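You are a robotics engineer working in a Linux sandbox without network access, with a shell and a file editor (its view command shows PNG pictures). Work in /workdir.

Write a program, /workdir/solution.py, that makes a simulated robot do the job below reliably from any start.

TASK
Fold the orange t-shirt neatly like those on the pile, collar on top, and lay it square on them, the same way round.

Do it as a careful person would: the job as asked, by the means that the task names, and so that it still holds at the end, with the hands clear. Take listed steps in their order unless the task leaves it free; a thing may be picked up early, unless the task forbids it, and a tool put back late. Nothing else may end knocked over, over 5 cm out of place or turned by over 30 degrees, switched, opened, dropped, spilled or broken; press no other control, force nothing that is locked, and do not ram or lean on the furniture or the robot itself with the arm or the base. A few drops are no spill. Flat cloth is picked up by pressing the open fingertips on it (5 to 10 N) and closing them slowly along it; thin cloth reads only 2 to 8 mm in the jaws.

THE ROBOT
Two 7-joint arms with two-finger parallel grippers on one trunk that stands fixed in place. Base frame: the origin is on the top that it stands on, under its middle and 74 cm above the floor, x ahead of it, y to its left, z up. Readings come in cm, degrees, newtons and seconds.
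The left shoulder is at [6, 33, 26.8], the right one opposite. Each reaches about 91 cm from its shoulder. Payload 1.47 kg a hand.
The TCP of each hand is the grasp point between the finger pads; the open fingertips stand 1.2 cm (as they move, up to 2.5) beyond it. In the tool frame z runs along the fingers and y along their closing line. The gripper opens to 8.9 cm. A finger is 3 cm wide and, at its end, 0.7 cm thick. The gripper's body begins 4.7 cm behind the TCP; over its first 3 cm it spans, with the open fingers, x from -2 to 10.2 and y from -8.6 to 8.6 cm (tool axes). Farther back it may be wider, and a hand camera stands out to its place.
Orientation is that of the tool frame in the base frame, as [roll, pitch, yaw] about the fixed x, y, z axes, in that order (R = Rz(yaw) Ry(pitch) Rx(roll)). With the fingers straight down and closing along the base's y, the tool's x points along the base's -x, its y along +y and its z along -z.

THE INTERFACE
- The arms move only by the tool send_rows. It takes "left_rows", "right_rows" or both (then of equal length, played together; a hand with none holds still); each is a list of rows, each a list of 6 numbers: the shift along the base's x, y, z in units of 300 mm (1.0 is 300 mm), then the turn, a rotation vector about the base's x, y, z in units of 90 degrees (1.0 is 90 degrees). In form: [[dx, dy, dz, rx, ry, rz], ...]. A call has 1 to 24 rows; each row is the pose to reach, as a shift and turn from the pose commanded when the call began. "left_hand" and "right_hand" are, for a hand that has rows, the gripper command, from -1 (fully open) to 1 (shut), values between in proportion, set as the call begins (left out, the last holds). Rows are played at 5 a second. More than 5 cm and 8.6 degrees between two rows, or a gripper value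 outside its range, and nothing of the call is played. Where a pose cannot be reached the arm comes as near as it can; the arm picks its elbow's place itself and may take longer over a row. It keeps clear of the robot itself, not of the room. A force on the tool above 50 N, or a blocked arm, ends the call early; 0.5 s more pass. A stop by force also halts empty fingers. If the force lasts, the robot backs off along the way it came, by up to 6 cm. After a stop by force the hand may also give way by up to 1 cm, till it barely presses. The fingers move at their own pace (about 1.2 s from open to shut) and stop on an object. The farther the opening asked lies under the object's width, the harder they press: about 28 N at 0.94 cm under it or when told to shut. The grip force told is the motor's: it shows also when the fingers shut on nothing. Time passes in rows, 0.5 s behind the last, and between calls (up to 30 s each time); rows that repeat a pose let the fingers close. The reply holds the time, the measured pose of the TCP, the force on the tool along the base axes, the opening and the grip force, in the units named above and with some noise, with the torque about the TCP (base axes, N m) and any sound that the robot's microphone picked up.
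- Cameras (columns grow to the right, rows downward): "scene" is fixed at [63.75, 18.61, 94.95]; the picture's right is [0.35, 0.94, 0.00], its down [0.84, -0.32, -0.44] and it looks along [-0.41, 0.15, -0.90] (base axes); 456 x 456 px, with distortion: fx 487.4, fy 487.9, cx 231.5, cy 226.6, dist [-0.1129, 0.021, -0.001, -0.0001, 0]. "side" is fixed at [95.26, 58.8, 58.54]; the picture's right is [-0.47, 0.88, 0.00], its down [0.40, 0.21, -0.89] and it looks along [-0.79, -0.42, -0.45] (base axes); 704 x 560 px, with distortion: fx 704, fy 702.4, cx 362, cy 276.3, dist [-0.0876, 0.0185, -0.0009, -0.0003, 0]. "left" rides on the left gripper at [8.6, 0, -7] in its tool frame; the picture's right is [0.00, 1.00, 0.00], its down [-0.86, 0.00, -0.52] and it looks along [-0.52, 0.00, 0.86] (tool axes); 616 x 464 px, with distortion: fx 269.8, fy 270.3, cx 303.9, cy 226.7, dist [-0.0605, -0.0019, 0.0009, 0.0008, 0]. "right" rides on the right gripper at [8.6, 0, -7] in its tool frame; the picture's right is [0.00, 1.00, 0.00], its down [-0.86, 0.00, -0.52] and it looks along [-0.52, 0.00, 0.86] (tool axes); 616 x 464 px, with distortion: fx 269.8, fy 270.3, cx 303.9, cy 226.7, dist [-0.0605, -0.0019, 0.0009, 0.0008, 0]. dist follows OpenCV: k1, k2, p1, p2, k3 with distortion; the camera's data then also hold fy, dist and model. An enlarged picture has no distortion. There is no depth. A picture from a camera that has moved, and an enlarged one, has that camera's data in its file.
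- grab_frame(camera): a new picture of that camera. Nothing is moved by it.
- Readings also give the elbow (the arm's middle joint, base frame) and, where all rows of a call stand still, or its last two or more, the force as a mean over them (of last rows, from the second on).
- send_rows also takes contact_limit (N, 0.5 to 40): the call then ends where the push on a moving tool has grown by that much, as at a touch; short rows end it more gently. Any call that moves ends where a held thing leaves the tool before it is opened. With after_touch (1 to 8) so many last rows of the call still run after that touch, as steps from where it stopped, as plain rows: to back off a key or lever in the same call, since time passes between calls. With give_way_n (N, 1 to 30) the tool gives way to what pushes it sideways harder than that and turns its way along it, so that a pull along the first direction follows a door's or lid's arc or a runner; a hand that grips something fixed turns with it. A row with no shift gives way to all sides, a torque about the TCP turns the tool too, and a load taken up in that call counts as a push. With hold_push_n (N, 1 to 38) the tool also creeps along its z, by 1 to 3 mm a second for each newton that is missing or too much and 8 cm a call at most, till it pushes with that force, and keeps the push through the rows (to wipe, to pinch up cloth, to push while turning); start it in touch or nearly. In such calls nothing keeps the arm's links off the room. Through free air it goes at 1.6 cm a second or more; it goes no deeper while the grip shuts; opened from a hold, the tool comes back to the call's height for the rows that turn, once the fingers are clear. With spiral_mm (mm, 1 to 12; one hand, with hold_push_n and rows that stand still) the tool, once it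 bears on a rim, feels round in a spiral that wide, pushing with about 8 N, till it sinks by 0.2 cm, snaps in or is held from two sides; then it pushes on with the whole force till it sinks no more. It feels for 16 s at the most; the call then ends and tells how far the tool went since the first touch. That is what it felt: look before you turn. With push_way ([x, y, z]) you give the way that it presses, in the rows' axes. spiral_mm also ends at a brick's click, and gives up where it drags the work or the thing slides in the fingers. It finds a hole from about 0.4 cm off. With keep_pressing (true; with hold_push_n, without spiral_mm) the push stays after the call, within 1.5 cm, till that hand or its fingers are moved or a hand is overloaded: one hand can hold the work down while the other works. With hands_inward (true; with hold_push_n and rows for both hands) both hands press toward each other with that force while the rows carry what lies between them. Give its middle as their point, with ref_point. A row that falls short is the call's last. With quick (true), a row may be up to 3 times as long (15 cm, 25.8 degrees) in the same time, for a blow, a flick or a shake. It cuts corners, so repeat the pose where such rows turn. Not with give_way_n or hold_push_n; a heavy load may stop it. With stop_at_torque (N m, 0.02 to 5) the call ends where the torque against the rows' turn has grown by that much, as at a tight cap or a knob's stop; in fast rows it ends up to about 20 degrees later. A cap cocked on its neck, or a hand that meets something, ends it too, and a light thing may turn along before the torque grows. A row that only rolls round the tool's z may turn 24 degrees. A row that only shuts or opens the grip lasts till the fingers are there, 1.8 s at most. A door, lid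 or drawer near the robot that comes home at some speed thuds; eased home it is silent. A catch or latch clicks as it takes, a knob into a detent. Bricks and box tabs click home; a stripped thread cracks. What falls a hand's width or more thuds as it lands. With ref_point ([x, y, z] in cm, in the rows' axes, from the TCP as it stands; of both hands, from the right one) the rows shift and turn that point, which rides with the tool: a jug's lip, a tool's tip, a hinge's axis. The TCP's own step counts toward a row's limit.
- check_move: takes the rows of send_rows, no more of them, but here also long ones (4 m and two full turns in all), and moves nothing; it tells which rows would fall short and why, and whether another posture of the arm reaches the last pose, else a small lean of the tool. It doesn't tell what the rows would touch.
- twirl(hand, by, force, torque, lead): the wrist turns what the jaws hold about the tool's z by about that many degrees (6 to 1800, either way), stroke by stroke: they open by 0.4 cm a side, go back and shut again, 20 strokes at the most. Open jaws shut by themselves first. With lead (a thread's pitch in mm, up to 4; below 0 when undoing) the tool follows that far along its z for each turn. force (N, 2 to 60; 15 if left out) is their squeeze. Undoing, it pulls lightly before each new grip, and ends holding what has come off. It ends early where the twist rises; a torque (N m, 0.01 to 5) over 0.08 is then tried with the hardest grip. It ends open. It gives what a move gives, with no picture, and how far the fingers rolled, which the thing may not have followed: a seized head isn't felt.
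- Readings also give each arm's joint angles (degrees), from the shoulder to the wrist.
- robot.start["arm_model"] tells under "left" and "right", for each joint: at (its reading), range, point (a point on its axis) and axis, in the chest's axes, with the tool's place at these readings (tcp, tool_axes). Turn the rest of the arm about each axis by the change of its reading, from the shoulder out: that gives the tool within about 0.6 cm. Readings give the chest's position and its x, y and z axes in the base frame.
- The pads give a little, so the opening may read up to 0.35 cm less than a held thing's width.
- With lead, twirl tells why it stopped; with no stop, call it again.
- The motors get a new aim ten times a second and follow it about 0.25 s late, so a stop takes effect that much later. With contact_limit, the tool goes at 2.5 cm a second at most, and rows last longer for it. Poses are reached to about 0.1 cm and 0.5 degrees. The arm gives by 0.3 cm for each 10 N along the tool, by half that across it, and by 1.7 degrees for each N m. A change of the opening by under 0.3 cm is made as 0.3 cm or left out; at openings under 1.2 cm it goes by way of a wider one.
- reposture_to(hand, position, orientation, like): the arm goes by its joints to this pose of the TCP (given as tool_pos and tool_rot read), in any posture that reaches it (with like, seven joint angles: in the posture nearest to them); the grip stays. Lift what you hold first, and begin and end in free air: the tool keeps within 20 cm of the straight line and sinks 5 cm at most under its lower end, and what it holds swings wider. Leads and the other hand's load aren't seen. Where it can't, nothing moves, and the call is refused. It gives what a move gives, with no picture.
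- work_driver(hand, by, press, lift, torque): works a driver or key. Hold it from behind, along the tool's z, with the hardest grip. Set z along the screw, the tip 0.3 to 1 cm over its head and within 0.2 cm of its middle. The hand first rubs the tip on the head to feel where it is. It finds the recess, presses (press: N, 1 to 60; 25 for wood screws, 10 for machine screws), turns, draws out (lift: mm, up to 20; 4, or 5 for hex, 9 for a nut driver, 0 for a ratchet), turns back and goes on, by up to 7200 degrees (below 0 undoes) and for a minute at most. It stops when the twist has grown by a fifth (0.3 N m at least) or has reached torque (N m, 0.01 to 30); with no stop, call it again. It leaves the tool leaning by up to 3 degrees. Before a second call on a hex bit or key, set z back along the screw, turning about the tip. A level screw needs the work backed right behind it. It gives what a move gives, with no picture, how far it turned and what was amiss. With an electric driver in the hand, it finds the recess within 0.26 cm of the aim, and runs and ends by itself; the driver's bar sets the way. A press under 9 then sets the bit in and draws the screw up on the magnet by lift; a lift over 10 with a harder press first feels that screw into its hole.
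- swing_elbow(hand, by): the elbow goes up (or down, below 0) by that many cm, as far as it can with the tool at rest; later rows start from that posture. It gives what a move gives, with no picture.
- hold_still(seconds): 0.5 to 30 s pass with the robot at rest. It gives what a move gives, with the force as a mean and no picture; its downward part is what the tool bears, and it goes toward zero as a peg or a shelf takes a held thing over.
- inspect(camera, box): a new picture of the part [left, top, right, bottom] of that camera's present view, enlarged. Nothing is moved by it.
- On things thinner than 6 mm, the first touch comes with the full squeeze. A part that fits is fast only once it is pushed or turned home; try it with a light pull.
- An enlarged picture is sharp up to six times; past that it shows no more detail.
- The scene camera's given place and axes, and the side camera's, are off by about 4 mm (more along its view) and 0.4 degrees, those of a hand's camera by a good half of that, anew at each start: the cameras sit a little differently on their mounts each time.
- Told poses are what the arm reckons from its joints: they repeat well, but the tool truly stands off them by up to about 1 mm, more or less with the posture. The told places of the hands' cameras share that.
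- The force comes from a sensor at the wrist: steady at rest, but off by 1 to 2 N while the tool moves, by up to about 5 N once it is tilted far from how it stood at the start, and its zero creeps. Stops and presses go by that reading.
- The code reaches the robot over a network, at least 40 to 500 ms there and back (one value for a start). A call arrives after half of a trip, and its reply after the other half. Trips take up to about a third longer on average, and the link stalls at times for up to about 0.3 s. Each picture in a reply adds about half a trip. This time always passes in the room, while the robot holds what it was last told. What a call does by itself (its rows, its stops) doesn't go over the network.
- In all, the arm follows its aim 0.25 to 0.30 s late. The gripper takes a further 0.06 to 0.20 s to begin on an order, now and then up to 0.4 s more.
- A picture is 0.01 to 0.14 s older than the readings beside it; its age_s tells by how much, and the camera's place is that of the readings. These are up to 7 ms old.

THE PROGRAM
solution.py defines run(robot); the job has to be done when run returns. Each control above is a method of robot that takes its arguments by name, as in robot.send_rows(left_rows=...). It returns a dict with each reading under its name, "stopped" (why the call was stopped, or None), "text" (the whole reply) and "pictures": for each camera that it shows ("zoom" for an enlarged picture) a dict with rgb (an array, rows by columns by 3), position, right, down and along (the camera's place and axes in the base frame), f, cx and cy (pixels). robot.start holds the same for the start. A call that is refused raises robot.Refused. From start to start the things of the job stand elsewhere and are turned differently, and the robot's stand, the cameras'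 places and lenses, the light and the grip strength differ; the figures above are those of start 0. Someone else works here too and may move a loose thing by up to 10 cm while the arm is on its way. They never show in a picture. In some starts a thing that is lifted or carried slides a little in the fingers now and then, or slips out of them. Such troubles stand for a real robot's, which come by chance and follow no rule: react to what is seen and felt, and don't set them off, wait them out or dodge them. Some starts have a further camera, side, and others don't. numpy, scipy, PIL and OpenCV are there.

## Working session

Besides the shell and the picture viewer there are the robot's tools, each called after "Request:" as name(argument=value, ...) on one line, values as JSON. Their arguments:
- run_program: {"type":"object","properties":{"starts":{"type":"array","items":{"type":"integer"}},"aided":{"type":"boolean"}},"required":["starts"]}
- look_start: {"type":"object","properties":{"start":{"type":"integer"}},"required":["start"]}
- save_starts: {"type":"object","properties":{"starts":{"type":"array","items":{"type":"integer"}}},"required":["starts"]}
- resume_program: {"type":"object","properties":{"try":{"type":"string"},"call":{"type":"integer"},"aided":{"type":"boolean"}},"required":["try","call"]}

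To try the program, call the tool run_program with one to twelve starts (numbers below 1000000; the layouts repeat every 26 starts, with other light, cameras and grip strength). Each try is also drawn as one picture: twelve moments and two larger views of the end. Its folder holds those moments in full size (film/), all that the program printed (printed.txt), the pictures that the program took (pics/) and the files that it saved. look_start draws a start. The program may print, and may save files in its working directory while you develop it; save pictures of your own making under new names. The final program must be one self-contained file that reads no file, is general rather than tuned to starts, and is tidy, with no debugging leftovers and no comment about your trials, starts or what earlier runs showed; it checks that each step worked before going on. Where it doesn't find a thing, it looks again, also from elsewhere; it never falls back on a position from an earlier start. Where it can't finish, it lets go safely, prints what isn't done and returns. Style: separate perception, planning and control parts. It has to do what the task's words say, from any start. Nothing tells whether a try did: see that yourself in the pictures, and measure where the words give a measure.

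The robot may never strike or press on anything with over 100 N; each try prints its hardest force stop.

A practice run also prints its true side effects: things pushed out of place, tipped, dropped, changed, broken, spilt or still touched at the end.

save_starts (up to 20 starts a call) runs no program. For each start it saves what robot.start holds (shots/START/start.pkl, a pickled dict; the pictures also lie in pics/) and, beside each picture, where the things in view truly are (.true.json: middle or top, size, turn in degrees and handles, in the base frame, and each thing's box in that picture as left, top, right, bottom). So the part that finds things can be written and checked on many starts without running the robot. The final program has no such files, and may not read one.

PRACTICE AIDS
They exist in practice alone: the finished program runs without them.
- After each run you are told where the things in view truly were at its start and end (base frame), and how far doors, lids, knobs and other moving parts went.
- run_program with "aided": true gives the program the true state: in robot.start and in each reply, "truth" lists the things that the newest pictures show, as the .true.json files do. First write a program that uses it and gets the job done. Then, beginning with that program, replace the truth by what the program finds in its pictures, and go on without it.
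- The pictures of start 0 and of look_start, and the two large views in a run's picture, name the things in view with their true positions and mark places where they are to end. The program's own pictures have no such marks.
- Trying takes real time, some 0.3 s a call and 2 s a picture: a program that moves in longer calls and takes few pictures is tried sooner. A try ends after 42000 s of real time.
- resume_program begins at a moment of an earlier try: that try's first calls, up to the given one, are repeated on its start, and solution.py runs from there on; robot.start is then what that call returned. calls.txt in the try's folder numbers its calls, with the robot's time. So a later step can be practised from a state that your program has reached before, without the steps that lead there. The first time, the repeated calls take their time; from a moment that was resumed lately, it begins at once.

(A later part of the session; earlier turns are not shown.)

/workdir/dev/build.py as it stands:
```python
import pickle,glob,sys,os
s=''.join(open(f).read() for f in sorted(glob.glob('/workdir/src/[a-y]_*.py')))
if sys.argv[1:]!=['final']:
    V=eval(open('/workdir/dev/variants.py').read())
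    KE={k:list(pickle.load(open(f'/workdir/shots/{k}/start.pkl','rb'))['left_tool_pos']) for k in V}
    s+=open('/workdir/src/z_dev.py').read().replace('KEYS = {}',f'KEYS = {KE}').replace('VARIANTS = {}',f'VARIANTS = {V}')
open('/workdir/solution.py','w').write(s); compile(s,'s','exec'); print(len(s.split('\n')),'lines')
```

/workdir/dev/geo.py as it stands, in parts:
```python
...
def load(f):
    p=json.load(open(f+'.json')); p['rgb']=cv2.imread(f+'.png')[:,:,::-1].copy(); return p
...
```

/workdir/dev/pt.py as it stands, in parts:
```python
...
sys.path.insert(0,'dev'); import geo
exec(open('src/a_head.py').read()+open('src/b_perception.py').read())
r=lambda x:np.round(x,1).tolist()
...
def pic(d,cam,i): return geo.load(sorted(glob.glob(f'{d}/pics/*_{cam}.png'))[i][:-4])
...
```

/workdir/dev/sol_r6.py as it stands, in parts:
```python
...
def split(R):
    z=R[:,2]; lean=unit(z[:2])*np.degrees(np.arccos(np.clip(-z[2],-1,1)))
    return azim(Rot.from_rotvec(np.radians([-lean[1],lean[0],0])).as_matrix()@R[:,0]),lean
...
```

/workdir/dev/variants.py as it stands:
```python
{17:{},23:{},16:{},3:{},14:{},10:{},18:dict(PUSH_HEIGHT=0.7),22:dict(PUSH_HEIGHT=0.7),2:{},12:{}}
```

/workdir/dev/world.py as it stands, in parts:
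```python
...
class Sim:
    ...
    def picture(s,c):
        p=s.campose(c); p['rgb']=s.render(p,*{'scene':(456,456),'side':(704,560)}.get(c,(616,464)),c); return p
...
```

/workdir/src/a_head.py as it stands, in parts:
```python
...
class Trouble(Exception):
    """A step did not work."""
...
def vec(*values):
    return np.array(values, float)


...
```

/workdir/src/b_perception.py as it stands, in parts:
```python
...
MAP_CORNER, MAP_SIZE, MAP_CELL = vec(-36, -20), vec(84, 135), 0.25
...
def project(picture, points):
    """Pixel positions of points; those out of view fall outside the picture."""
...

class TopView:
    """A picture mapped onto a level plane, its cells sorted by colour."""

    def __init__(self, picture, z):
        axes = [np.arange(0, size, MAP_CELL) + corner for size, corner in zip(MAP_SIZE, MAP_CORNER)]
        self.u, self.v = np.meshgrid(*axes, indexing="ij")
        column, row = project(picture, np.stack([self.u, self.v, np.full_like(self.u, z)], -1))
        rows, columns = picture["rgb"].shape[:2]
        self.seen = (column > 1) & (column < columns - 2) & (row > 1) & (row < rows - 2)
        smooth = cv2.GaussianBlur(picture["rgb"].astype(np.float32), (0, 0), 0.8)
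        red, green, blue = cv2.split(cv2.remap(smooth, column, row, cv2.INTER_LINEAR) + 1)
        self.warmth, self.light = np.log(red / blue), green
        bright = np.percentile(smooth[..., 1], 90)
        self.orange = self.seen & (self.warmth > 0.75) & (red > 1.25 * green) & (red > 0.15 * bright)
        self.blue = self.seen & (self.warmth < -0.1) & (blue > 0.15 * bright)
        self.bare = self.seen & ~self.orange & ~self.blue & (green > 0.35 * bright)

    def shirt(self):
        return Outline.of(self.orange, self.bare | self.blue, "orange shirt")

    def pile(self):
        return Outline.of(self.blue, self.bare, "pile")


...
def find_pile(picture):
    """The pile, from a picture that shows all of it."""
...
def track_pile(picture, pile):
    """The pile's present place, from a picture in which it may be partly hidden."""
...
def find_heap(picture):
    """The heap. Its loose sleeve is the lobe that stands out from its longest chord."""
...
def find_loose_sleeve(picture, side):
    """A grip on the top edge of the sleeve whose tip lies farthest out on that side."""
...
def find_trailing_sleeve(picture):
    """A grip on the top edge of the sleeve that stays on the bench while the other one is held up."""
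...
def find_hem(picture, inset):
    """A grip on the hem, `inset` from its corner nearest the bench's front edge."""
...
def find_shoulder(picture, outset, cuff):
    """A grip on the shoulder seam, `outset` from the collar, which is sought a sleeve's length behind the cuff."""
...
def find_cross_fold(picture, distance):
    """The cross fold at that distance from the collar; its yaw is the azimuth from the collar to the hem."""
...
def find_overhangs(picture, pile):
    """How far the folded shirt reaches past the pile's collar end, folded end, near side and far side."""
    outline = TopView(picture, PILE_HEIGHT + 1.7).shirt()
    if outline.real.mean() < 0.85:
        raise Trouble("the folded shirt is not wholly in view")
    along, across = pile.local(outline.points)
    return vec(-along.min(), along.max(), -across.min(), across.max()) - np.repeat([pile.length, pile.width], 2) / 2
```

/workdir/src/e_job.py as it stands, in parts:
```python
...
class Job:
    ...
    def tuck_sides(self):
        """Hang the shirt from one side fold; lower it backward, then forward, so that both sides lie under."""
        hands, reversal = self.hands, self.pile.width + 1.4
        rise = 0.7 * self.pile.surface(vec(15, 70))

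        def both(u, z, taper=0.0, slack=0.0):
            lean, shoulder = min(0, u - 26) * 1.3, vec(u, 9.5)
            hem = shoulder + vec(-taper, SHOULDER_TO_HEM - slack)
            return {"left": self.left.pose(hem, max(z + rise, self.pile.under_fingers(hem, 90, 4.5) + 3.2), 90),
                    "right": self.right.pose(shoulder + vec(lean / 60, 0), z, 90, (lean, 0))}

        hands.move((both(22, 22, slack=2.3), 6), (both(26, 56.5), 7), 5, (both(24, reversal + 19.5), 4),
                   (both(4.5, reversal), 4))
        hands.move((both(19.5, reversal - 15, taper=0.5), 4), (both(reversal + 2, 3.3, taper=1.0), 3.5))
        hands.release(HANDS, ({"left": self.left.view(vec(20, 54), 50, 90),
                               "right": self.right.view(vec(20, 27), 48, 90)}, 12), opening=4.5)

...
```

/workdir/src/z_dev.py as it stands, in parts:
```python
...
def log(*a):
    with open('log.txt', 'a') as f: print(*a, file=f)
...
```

View /workdir/out/a.png

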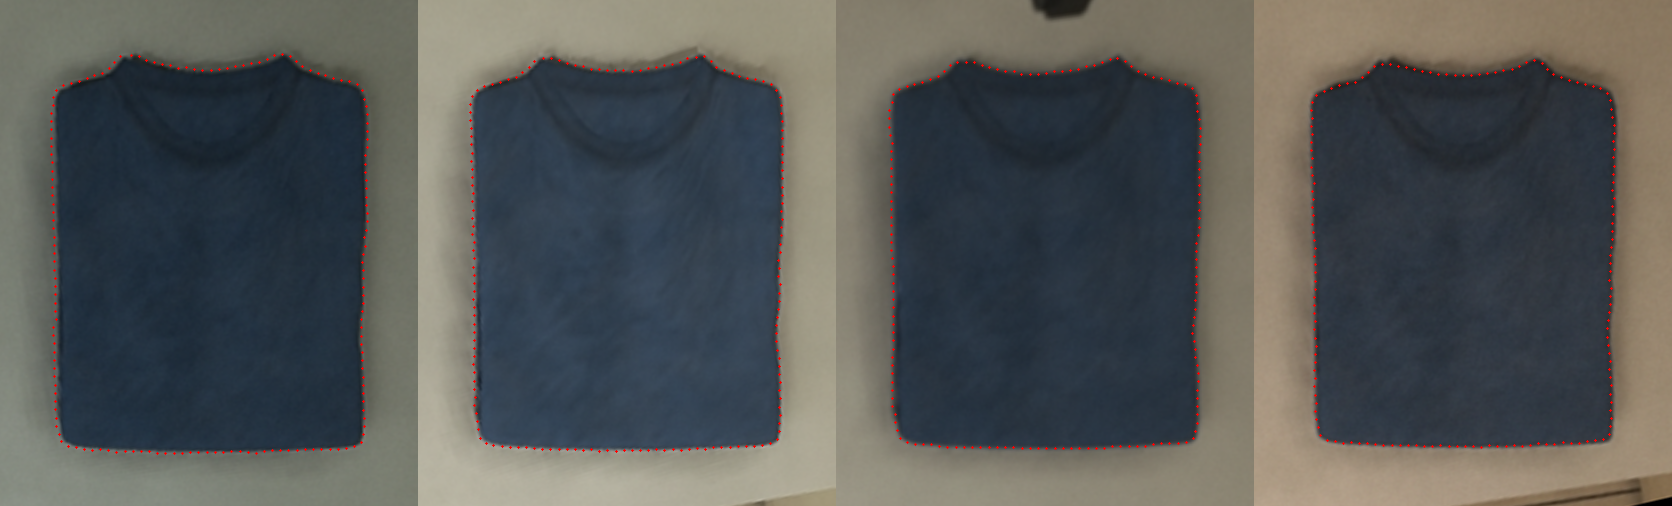

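```bash
cd /workdir && cat > /tmp/cc.py <<'E'
import sys,collections; sys.path.insert(0,'dev')
from pt import *
S=collections.defaultdict(list)
for f in sorted(glob.glob('runs/0[012][0-9]_*/pics/*_left.png')+glob.glob('runs/0[012][0-9]_*/pics/*_right.png')):
    if int(f[5:8]) not in (4,7,11,15,17,18,22) or f.split('/')[-1].startswith('000'): continue
    p=geo.load(f[:-4]); T=TopView(p,1.0); s=cv2.GaussianBlur(p['rgb'].astype(np.float32),(0,0),.8)+1
    if T.seen.mean()<.1: continue
    top=s[...,1]>=np.percentile(s[...,1],90); c=np.median(np.log(s[...,0]/s[...,2])[top]); g=np.median(np.log(s[...,0]/s[...,1])[top])
    L=T.light[T.seen]; t2=T.seen&(T.light>=np.percentile(L,90)); c2=np.median(T.warmth[t2])
    md=lambda m:np.median(T.warmth[m]) if m.sum()>2000 else np.nan
    S[(int(f.split('start')[1].split('/')[0]),f.split('_')[-1][0])].append((c,c2,md(T.bare),md(T.blue),md(T.orange),g))
for k in sorted(S):
    A=np.array(S[k]); print(k,len(A),'cast %.2f..%.2f  onmap %.2f..%.2f bare %.2f'%(A[:,0].min(),A[:,0].max(),A[:,1].min(),A[:,1].max(),np.nanmedian(A[:,2])),'blue-cast %.2f'%np.nanmedian(A[:,3]-A[:,1]),'orange-cast %.2f'%np.nanmedian(A[:,4]-A[:,1]),'r/g %.2f'%np.median(A[:,5]))
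E
python3 /tmp/cc.py 2>/dev/null
```

```text
(0, 'l') 12 cast 0.20..0.31  onmap 0.24..0.29 bare 0.32 blue-cast -0.51 orange-cast 1.11 r/g 0.11
(0, 'r') 8 cast 0.27..0.28  onmap 0.27..0.28 bare 0.32 blue-cast nan orange-cast 1.09 r/g 0.12
(1, 'l') 10 cast 0.22..0.26  onmap 0.22..0.24 bare 0.30 blue-cast -0.54 orange-cast 1.12 r/g 0.08
(1, 'r') 4 cast 0.26..0.27  onmap 0.26..0.26 bare 0.30 blue-cast nan orange-cast 1.09 r/g 0.10
(2, 'l') 24 cast 0.19..0.33  onmap 0.21..0.25 bare 0.33 blue-cast -0.55 orange-cast 1.13 r/g 0.10
(2, 'r') 4 cast 0.22..0.23  onmap 0.22..0.23 bare 0.28 blue-cast -0.53 orange-cast 1.12 r/g 0.08
(3, 'l') 18 cast 0.24..0.35  onmap 0.24..0.28 bare 0.31 blue-cast -0.53 orange-cast 1.10 r/g 0.10
(3, 'r') 9 cast 0.24..0.25  onmap 0.23..0.25 bare 0.30 blue-cast nan orange-cast 1.09 r/g 0.09
(4, 'l') 10 cast 0.15..0.20  onmap 0.15..0.17 bare 0.23 blue-cast -0.55 orange-cast 1.12 r/g 0.04
(4, 'r') 4 cast 0.24..0.25  onmap 0.24..0.25 bare 0.30 blue-cast nan orange-cast 1.07 r/g 0.10
(5, 'l') 25 cast 0.07..0.22  onmap 0.09..0.21 bare 0.25 blue-cast -0.52 orange-cast 1.08 r/g 0.08
(5, 'r') 11 cast 0.14..0.20  onmap 0.11..0.20 bare 0.24 blue-cast nan orange-cast 1.07 r/g 0.08
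(6, 'l') 10 cast 0.20..0.26  onmap 0.19..0.23 bare 0.28 blue-cast -0.56 orange-cast 1.14 r/g 0.07
(6, 'r') 3 cast 0.28..0.29  onmap 0.28..0.29 bare 0.35 blue-cast nan orange-cast 1.11 r/g 0.10
(7, 'l') 11 cast 0.17..0.29  onmap 0.16..0.27 bare 0.25 blue-cast -0.55 orange-cast 1.13 r/g 0.07
(7, 'r') 8 cast 0.11..0.12  onmap 0.11..0.11 bare 0.17 blue-cast nan orange-cast 1.09 r/g 0.03
(9, 'l') 22 cast 0.26..0.32  onmap 0.25..0.28 bare 0.35 blue-cast -0.55 orange-cast 1.15 r/g 0.11
(9, 'r') 7 cast 0.27..0.28  onmap 0.27..0.27 bare 0.33 blue-cast nan orange-cast 1.13 r/g 0.11
(10, 'l') 6 cast 0.20..0.23  onmap 0.22..0.22 bare 0.28 blue-cast -0.56 orange-cast 1.16 r/g 0.10
(10, 'r') 1 cast 0.30..0.30  onmap 0.30..0.30 bare 0.35 blue-cast nan orange-cast 1.09 r/g 0.14
(12, 'l') 16 cast 0.15..0.20  onmap 0.16..0.18 bare 0.27 blue-cast -0.58 orange-cast 1.13 r/g 0.08
(12, 'r') 4 cast 0.18..0.19  onmap 0.18..0.19 bare 0.24 blue-cast -0.53 orange-cast 1.09 r/g 0.08
(13, 'l') 27 cast 0.18..0.21  onmap 0.18..0.21 bare 0.25 blue-cast -0.54 orange-cast 1.09 r/g 0.08
(13, 'r') 12 cast 0.21..0.21  onmap 0.20..0.21 bare 0.25 blue-cast nan orange-cast 1.10 r/g 0.10
(14, 'l') 5 cast 0.12..0.12  onmap 0.13..0.13 bare 0.19 blue-cast -0.57 orange-cast 1.14 r/g 0.02
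(16, 'l') 18 cast 0.10..0.14  onmap 0.10..0.13 bare 0.17 blue-cast -0.55 orange-cast 1.11 r/g 0.02
(16, 'r') 8 cast 0.24..0.25  onmap 0.24..0.25 bare 0.29 blue-cast nan orange-cast 1.11 r/g 0.09
(17, 'l') 24 cast 0.16..0.19  onmap 0.16..0.18 bare 0.23 blue-cast -0.56 orange-cast 1.12 r/g 0.07
(17, 'r') 7 cast 0.19..0.20  onmap 0.19..0.20 bare 0.24 blue-cast -0.53 orange-cast 1.09 r/g 0.08
(18, 'l') 5 cast 0.25..0.25  onmap 0.26..0.26 bare 0.32 blue-cast -0.55 orange-cast 1.14 r/g 0.11
(20, 'l') 26 cast 0.20..0.33  onmap 0.19..0.24 bare 0.29 blue-cast -0.55 orange-cast 1.12 r/g 0.09
(20, 'r') 7 cast 0.19..0.20  onmap 0.19..0.20 bare 0.25 blue-cast nan orange-cast 1.10 r/g 0.07
(22, 'l') 5 cast 0.03..0.03  onmap 0.03..0.03 bare 0.09 blue-cast -0.60 orange-cast 1.13 r/g -0.04
(23, 'l') 5 cast 0.19..0.19  onmap 0.19..0.20 bare 0.25 blue-cast -0.55 orange-cast 1.11 r/g 0.07
(24, 'l') 21 cast 0.11..0.16  onmap 0.11..0.13 bare 0.17 blue-cast -0.59 orange-cast 1.12 r/g 0.05
(24, 'r') 6 cast 0.09..0.09  onmap 0.08..0.09 bare 0.15 blue-cast -0.49 orange-cast 1.10 r/g 0.03
(25, 'l') 1 cast 0.12..0.12  onmap 0.11..0.11 bare 0.18 blue-cast -0.54 orange-cast 1.14 r/g 0.01
(25, 'r') 1 cast 0.17..0.17  onmap 0.17..0.17 bare 0.20 blue-cast nan orange-cast 1.01 r/g 0.05
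```

```bash
cd /workdir && python3 - <<'E'
def sub(f,a,b):
    s=open(f).read(); assert a in s,(f,a); open(f,'w').write(s.replace(a,b))
sub('src/b_perception.py',open('src/b_perception.py').read().split('class TopView:\n')[1].split('    def shirt(self)')[0],
'''    """A picture mapped onto a level plane, its cells sorted by their colour relative to the bench's."""

    def __init__(self, picture, z):
        u, v = np.meshgrid(*[np.arange(0, size, MAP_CELL) + corner for size, corner in zip(MAP_SIZE, MAP_CORNER)],
                           indexing="ij")
        column, row = project(picture, np.stack([u, v, np.full_like(u, z)], -1))
        rows, columns = picture["rgb"].shape[:2]
        seen = (column > 1) & (column < columns - 2) & (row > 1) & (row < rows - 2)
        if seen.mean() < 0.05:
            raise Trouble("the bench is not in view")
        smooth = cv2.GaussianBlur(picture["rgb"].astype(np.float32), (0, 0), 0.8)
        colours = cv2.remap(smooth, column, row, cv2.INTER_LINEAR) + 1
        brightest = seen & (colours[..., 1] >= np.percentile(colours[seen, 1], 90))
        red, green, blue = cv2.split(colours / np.median(colours[brightest], 0))
        warmth = np.log(red / blue)
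        self.orange = seen & (warmth > 0.55) & (red > 1.15 * green) & (red > 0.135)
        self.blue = seen & (warmth < -0.3) & (blue > 0.16)
        self.bare = seen & ~self.orange & ~self.blue & (green > 0.33)

''')
E
cat > dev/regress.py <<'E'
# all finders on the pictures they got in earlier runs, against what they gave then
import sys; sys.path.insert(0,'dev')
from pt import *
N=lambda s:np.array([float(x) for x in re.findall(r'-?\d+\.?\d*',s)])
for d in sorted(sum([glob.glob(f'runs/{a}_*') for a in sys.argv[1:]],[])):
    L=open(d+'/log.txt').read().split('\n'); n={'left':0,'right':0}; P=None; side=None; out=[]
    for l in L:
        if l.startswith('   look'): cam=l.split()[1]; n[cam]+=1
        m=re.match(r'   > (find_\w+|track_pile) (.*)',l)
        if not m or 'FAILED' in l: continue
        p=pic(d,cam,n[cam]); f=m[1]; old=N(m[2])
        try:
            if f=='find_pile': P=x=find_pile(p); new=[*x.centre,x.yaw,x.width,x.length]; size=r([x.width,x.length])
            elif f=='track_pile': P=x=track_pile(p,P); new=[*x.centre,x.yaw,x.width,x.length]
            elif f=='find_heap': x=find_heap(p); side=x.side; new=[*x.middle,*x.tip,x.side]
            elif f=='find_loose_sleeve' and side is not None:
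                x=find_loose_sleeve(p,side if abs(old[2]-side)>25 and old[2]>20 else -40); new=[*x.point,x.ridge]
            elif f=='find_trailing_sleeve': x=find_trailing_sleeve(p); new=[*x.point,x.ridge]
            elif f=='find_hem': x=find_hem(p,10.6); new=[*x.point,x.ridge]
            elif f=='find_shoulder': x=find_shoulder(p,7.8,vec(35,15)); new=[*x.point,x.ridge]
            elif f=='find_cross_fold': x=find_cross_fold(p,P.length+.2); new=[*x.middle,x.yaw,x.width]
            elif f=='find_overhangs' and 'over' not in ' '.join(out): new=find_overhangs(p,P)
            else: continue
            out.append(f"{f.split('_')[1][:5]} {np.abs(np.array(new)-old[:len(new)])[:2].max():.1f}/{np.abs(np.array(new)-old[:len(new)])[2:].max():.1f}")
        except Trouble as e: out.append(f'{f} FAIL {e}')
        except Exception as e: out.append(f'{f} ERR {e}')
    print(d[5:],size,' '.join(out))
E
python3 dev/regress.py 017 018 022
```

```text
017_start13 [27.6, 35.3] pile 0.0/0.1 pile 0.0/0.1 trail 0.0/0.4 hem 0.7/0.3 shoul 0.6/0.0 pile 0.0/0.1
017_start2 [27.5, 35.4] pile 0.0/0.2 pile 0.0/0.2 trail 0.0/0.2 hem 0.8/0.0 shoul 0.8/0.5 pile 0.1/0.3
017_start20 [27.2, 35.1] pile 0.0/0.0 pile 0.0/0.0
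017_start5 [27.5, 35.7] pile 0.1/0.0 pile 0.0/0.1 trail 0.0/0.1 hem 0.6/0.1 shoul 0.9/0.3 pile 0.0/0.1
017_start9 [27.4, 35.3] pile 0.0/0.2 pile 0.0/0.2 trail 0.2/0.0 hem 1.0/1.3 shoul 0.4/0.0 pile 0.0/0.2
018_start12 [27.4, 35.3] pile 0.0/0.1 heap 0.1/0.2 pile 0.0/0.0 loose 0.0/0.7 loose 0.0/0.1 trail 0.1/0.0 hem 0.1/0.2 shoul 0.0/0.2 cross 0.0/0.0 pile 0.2/0.1 overh 0.1/0.2
018_start17 [27.5, 35.3] pile 0.1/0.0 heap 0.1/0.1 pile 0.0/0.0 pile 0.0/0.0 loose 0.2/0.4 loose 0.1/0.2 trail 0.0/0.4 hem 0.0/0.6 shoul 0.0/0.3 cross 0.1/0.0 pile 0.0/0.1 overh 0.2/0.1
018_start20 [27.2, 35.1] pile 0.0/0.0 heap 0.4/1.4 loose 0.1/1.5 loose 0.0/1.6 pile 0.0/0.0 loose 0.0/1.5 loose 0.1/2.0 trail 0.0/0.1 hem 0.1/0.3 shoul 0.0/0.3 cross 0.1/0.0 pile 0.0/0.1 overh 0.1/0.0
018_start24 [27.3, 35.1] pile 0.0/0.2 heap 0.3/0.6 loose 0.2/1.8 loose 0.0/1.0 pile 0.0/0.2 loose 0.1/0.7 loose 0.1/1.2 trail 0.1/1.6 hem 0.1/0.0 shoul 0.1/3.9 cross 0.2/0.0 pile 0.0/0.2 overh 0.1/0.2
018_start6 [27.3, 35.2] pile 0.1/0.1 heap 0.2/0.3 pile 0.0/0.1 loose 0.0/0.9 loose 0.0/0.2 trail 0.0/0.1 hem 0.1/0.5 shoul 0.2/0.2 cross 0.0/0.1 pile 0.0/0.1 overh 0.1/0.1
022_start10 [27.6, 35.2] pile 0.0/0.1 heap 0.0/0.3 pile 0.0/0.1 pile 0.0/0.1
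022_start12 [27.4, 35.3] pile 0.1/0.1 heap 0.1/0.7 pile 0.1/0.1 pile 0.0/0.1
022_start14 [27.5, 35.1] pile 0.1/0.3 heap 0.1/0.8 pile 0.0/0.3 pile 0.1/0.3
022_start16 [27.7, 35.6] pile 0.1/0.2 heap 0.1/0.4 pile 0.0/0.2 pile 0.0/0.2 pile 0.0/0.2
022_start17 [27.5, 35.3] pile 0.1/0.0 heap 0.1/0.1 pile 0.0/0.0 pile 0.1/0.0 pile 0.1/0.0
022_start18 [27.2, 35.1] pile 0.0/0.2 heap 0.1/0.4 pile 0.0/0.2 pile 0.0/0.2
022_start2 [27.6, 35.4] pile 0.0/0.3 heap 0.1/0.3 pile 0.1/0.3 pile 0.2/0.3
022_start22 [27.8, 35.8] pile 0.1/0.4 heap 0.1/0.5 pile 0.0/0.4 pile 0.1/0.4
022_start23 [27.2, 35.0] pile 0.0/0.1 heap 0.1/0.4 pile 0.1/0.1 pile 0.0/0.1
022_start3 [27.2, 35.1] pile 0.0/0.2 heap 0.1/0.2 pile 0.0/0.2 pile 0.1/0.2
```

```bash
cd /workdir && sed -i 's/self.pile.width + 1.4/self.pile.width + 1.25/' src/e_job.py && echo '{}' > dev/variants.py && python3 dev/build.py && cp -r src src_r23
```

```text
992 lines
```

Request:
run_program(starts=[112,193,301,539,827,1323,2602,7825], aided=true)

```text
start 112: the program ran to its end; ended at 122 s after 54 calls; force stops 0; side effects: none; picture: runs/023_start112/film.png
truly, at the start (base frame, cm): orange t-shirt middle [33.8, 19.4, 2.8], its own corners (two of the hem, then the upper outer ends) [[43.3, 16.9, 0.1], [37.6, 27.0, 1.8], [47.4, 13.2, 0.1], [19.4, 13.7, 0.1]], the middle of its top edge [33.1, 35.4, 1.3], 17% lying open; folded t-shirt middle [57.2, 49.7, 2.9], turned 55.0 degrees; folded t-shirt middle [55.8, 50.5, 0.9], turned 52.0 degrees
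truly, at the end (base frame, cm): orange t-shirt middle [58.9, 48.8, 5.1], its own corners (two of the hem, then the upper outer ends) [[43.9, 50.5, 5.2], [51.4, 67.2, 4.9], [57.0, 57.3, 4.8], [48.5, 53.5, 5.2]], the middle of its top edge [45.2, 60.9, 4.1], 29% lying open; folded t-shirt middle [57.3, 49.1, 2.9], turned 57.0 degrees; folded t-shirt middle [55.8, 49.9, 0.9], turned 56.0 degrees
The shirt lies folded on the pile.

start 193: the program ran to its end; ended at 109 s after 54 calls; force stops 0; side effects: none; picture: runs/023_start193/film.png
truly, at the start (base frame, cm): orange t-shirt middle [36.0, 20.5, 2.8], its own corners (two of the hem, then the upper outer ends) [[45.8, 20.2, 0.1], [37.9, 28.7, 1.8], [50.6, 17.5, 0.1], [23.2, 11.7, 0.1]], the middle of its top edge [31.7, 35.9, 1.3], 18% lying open; folded t-shirt middle [62.8, 46.7, 2.9], turned 59.0 degrees; folded t-shirt middle [61.7, 47.7, 0.9], turned 56.0 degrees
truly, at the end (base frame, cm): orange t-shirt middle [64.1, 46.4, 5.3], its own corners (two of the hem, then the upper outer ends) [[47.3, 45.6, 5.1], [56.1, 60.7, 4.3], [60.0, 51.0, 4.4], [54.7, 52.8, 4.6]], the middle of its top edge [49.2, 57.6, 4.1], 29% lying open; folded t-shirt middle [63.1, 46.6, 2.9], turned 59.0 degrees; folded t-shirt middle [61.9, 47.5, 0.9], turned 58.0 degrees
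The shirt lies folded on the pile.

start 301: the program ran to its end; ended at 117 s after 53 calls; force stops 0; side effects: none; picture: runs/023_start301/film.png
truly, at the start (base frame, cm): orange t-shirt middle [38.2, 16.3, 2.8], its own corners (two of the hem, then the upper outer ends) [[47.2, 12.5, 0.1], [43.1, 23.3, 1.8], [50.7, 8.2, 0.1], [23.0, 12.9, 0.1]], the middle of its top edge [39.9, 32.2, 1.3], 18% lying open; folded t-shirt middle [56.7, 47.7, 2.9], turned 43.0 degrees; folded t-shirt middle [56.3, 49.7, 0.9], turned 40.0 degrees
truly, at the end (base frame, cm): orange t-shirt middle [58.0, 46.0, 5.2], its own corners (two of the hem, then the upper outer ends) [[41.9, 51.1, 4.8], [51.9, 61.0, 4.7], [54.2, 54.1, 4.6], [50.9, 54.0, 5.7]], the middle of its top edge [47.0, 59.3, 4.1], 28% lying open; folded t-shirt middle [57.3, 46.8, 2.9], turned 45.0 degrees; folded t-shirt middle [56.4, 48.4, 0.9], turned 43.0 degrees
The shirt lies folded on the pile.

start 539: the program ran to its end; ended at 116 s after 53 calls; force stops 0; side effects: none; picture: runs/023_start539/film.png
truly, at the start (base frame, cm): orange t-shirt middle [34.7, 20.7, 2.8], its own corners (two of the hem, then the upper outer ends) [[43.6, 16.8, 0.1], [39.6, 27.7, 1.8], [47.1, 12.5, 0.1], [19.5, 17.3, 0.1]], the middle of its top edge [36.4, 36.6, 1.3], 17% lying open; folded t-shirt middle [62.1, 45.6, 2.9], turned 55.0 degrees
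truly, at the end (base frame, cm): orange t-shirt middle [63.3, 45.4, 5.3], its own corners (two of the hem, then the upper outer ends) [[46.9, 47.5, 4.5], [55.7, 60.2, 4.5], [57.2, 52.7, 4.6], [53.8, 50.1, 5.9]], the middle of its top edge [49.3, 56.5, 4.1], 28% lying open; folded t-shirt middle [62.4, 45.5, 2.9], turned 55.0 degrees; folded t-shirt middle [60.8, 46.1, 0.9], turned 54.0 degrees
The shirt lies folded on the pile.

start 827: the program ran to its end; ended at 133 s after 55 calls; force stops 0; side effects: none; picture: runs/023_start827/film.png
truly, at the start (base frame, cm): orange t-shirt middle [33.7, 19.7, 2.8], its own corners (two of the hem, then the upper outer ends) [[43.3, 21.6, 0.1], [33.7, 28.1, 1.8], [48.6, 20.1, 0.1], [23.2, 8.1, 0.1]], the middle of its top edge [26.0, 33.7, 1.3], 18% lying open; folded t-shirt middle [64.5, 46.6, 2.9], turned 51.0 degrees; folded t-shirt middle [63.3, 47.7, 0.9], turned 48.0 degrees
truly, at the end (base frame, cm): orange t-shirt middle [65.6, 46.9, 5.3], its own corners (two of the hem, then the upper outer ends) [[52.4, 49.9, 4.7], [57.3, 62.3, 4.4], [60.7, 51.4, 4.4], [61.0, 57.2, 6.2]], the middle of its top edge [52.0, 58.1, 4.1], 27% lying open; folded t-shirt middle [64.7, 47.0, 2.9], turned 53.0 degrees; folded t-shirt middle [63.0, 47.6, 0.9], turned 51.0 degrees
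The shirt lies folded on the pile.

start 1323: the program ran to its end; ended at 120 s after 53 calls; force stops 0; side effects: none; picture: runs/023_start1323/film.png
truly, at the start (base frame, cm): orange t-shirt middle [31.5, 23.8, 2.8], its own corners (two of the hem, then the upper outer ends) [[41.3, 23.2, 0.1], [33.7, 32.0, 1.8], [46.0, 20.4, 0.1], [18.4, 15.5, 0.1]], the middle of its top edge [27.8, 39.4, 1.3], 18% lying open; folded t-shirt middle [63.4, 50.4, 2.9], turned 34.0 degrees; folded t-shirt middle [63.0, 52.0, 0.9], turned 31.0 degrees
truly, at the end (base frame, cm): orange t-shirt middle [64.7, 48.8, 5.4], its own corners (two of the hem, then the upper outer ends) [[51.9, 55.0, 4.3], [62.7, 64.5, 5.8], [60.5, 54.5, 4.6], [59.2, 55.6, 5.3]], the middle of its top edge [54.3, 63.4, 4.1], 28% lying open; folded t-shirt middle [63.2, 49.6, 2.9], turned 37.0 degrees; folded t-shirt middle [62.8, 51.4, 0.9], turned 35.0 degrees
The shirt lies folded on the pile.

start 2602: the program ran to its end; ended at 140 s after 53 calls; force stops 0; side effects: none; picture: runs/023_start2602/film.png
truly, at the start (base frame, cm): orange t-shirt middle [18.7, 0.2, 2.8], its own corners (two of the hem, then the upper outer ends) [[28.4, 1.4, 0.1], [19.4, 8.7, 1.8], [33.6, -0.5, 0.1], [7.4, -10.4, 0.1]], the middle of its top edge [12.1, 14.8, 1.3], 18% lying open; folded t-shirt middle [40.6, 32.0, 2.9], turned 42.0 degrees; folded t-shirt middle [40.3, 34.0, 0.9], turned 40.0 degrees
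truly, at the end (base frame, cm): orange t-shirt middle [41.3, 31.6, 5.6], its own corners (two of the hem, then the upper outer ends) [[28.3, 36.1, 5.4], [35.0, 44.6, 5.1], [38.7, 39.1, 5.6], [34.7, 38.3, 5.0]], the middle of its top edge [30.4, 45.8, 4.1], 27% lying open; folded t-shirt middle [40.3, 32.3, 2.9], turned 46.0 degrees; folded t-shirt middle [39.4, 33.9, 0.9], turned 43.0 degrees
The shirt lies folded on the pile.

start 7825: the program ran to its end; ended at 143 s after 65 calls; force stops 0; side effects: none; picture: runs/023_start7825/film.png
truly, at the start (base frame, cm): orange t-shirt middle [33.7, 24.7, 2.8], its own corners (two of the hem, then the upper outer ends) [[42.8, 28.4, 0.1], [32.1, 33.0, 1.8], [48.3, 27.9, 0.1], [25.6, 11.4, 0.1]], the middle of its top edge [23.5, 37.0, 1.3], 18% lying open; folded t-shirt middle [64.0, 44.6, 2.9], turned 47.0 degrees; folded t-shirt middle [63.1, 46.2, 0.9], turned 45.0 degrees
truly, at the end (base frame, cm): orange t-shirt middle [64.9, 43.0, 5.3], its own corners (two of the hem, then the upper outer ends) [[49.9, 47.4, 4.4], [58.4, 55.0, 5.1], [63.1, 52.4, 4.8], [57.1, 49.8, 5.8]], the middle of its top edge [51.5, 54.4, 4.1], 27% lying open; folded t-shirt middle [64.2, 44.1, 2.9], turned 50.0 degrees; folded t-shirt middle [62.7, 45.0, 0.9], turned 48.0 degrees
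The shirt lies folded on the pile.
```

```bash
cd /workdir && python3 dev/fin.py 023 -1 112 193 301 539 827 1323 2602 7825; cp out/a.png out/b.png; for s in 112 193 301 539 827 1323 2602 7825; do echo -n "$s: "; grep -E "^   > (find_cross|find_over|plan_|find_pile)|FAILED|Traceback" runs/023_start$s/log.txt | sed 's/^   > //; s/find_//' | tr '\n' ';'; grep -oE "top [0-9.]+ size" runs/023_start$s/log.txt | tail -1; done; python3 dev/strip.py 023 112 193 301 539 827 1323 2602 7825
```

```text
112: pile Pile [6.0, 75.5] 9.3 27.1x34.9;plan_fetch -10 6;cross_fold Fold [19.2, 42.9] yaw 89.2 width 26.5;overhangs [0.6, 0.7, 1.1, 1.1];plan_return 10.4 -6.3;overhangs [0.5, 0.7, 1.0, 1.2];plan_return -0.1 -0.1;top 7.8 size
193: pile Pile [11.8, 77.9] 13.7 27.5x35.6;plan_fetch -11 -3;cross_fold Fold [18.5, 42.1] yaw 91.0 width 26.0;overhangs [0.6, 0.7, 1.8, 1.2];plan_return 10.9 0.2;overhangs [0.8, 0.3, 1.6, 1.5];plan_return -0.3 0.0;top 8.3 size
301: pile Pile [6.2, 74.0] -2.2 27.2x35.0;plan_fetch -9 15;cross_fold Fold [18.4, 41.6] yaw 91.1 width 25.8;overhangs [0.5, 0.4, 1.7, 1.2];plan_return 9.8 -14.4;overhangs [0.0, 1.4, 2.0, 1.0];plan_return 0.2 -0.4;top 7.6 size
539: pile Pile [12.0, 76.7] 9.3 27.4x35.3;plan_fetch -11 0;cross_fold Fold [18.5, 41.4] yaw 91.8 width 26.0;overhangs [0.5, 0.3, 1.1, 1.4];plan_return 11.1 -1.7;overhangs [0.5, 0.1, 1.1, 1.3];plan_return 0.1 -0.2;top 8.6 size
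827: pile Pile [12.7, 79.3] 5.6 27.4x35.4;plan_fetch -13 3;cross_fold Fold [18.9, 41.3] yaw 92.0 width 24.8;overhangs [0.5, 0.0, 0.5, 0.3];plan_return 13.4 -4.2;overhangs [0.8, -0.4, 0.7, 0.2];plan_return 0.1 -0.3;top 8.1 size
1323: pile Pile [9.9, 80.9] -11.4 27.8x35.6;plan_fetch -15 24;cross_fold Fold [19.1, 41.7] yaw 90.2 width 26.9;overhangs [0.2, 0.6, 0.7, 2.0];plan_return 14.7 -20.1;overhangs [-0.4, 1.8, 0.9, 1.6];plan_return 0.5 -1.2;top 7.8 size
2602: pile Pile [6.4, 51.8] -2.5 27.3x35.1;plan_fetch 9 15;cross_fold Fold [18.6, 41.4] yaw 91.2 width 25.3;overhangs [0.3, 0.1, 1.1, 0.7];plan_return -9.1 -13.3;overhangs [0.7, -0.3, 1.0, 0.8];plan_return -0.0 -0.1;top 8.8 size
7825: pile Pile [13.9, 77.0] 1.9 27.3x35.3;plan_fetch -10 9;cross_fold Fold [18.4, 41.9] yaw 89.9 width 24.8;overhangs [0.3, 0.3, 2.1, -0.4];plan_return 10.6 -8.2;overhangs [-0.1, 0.6, 2.2, -0.7];plan_return 0.2 -0.6;top 8.4 size
```

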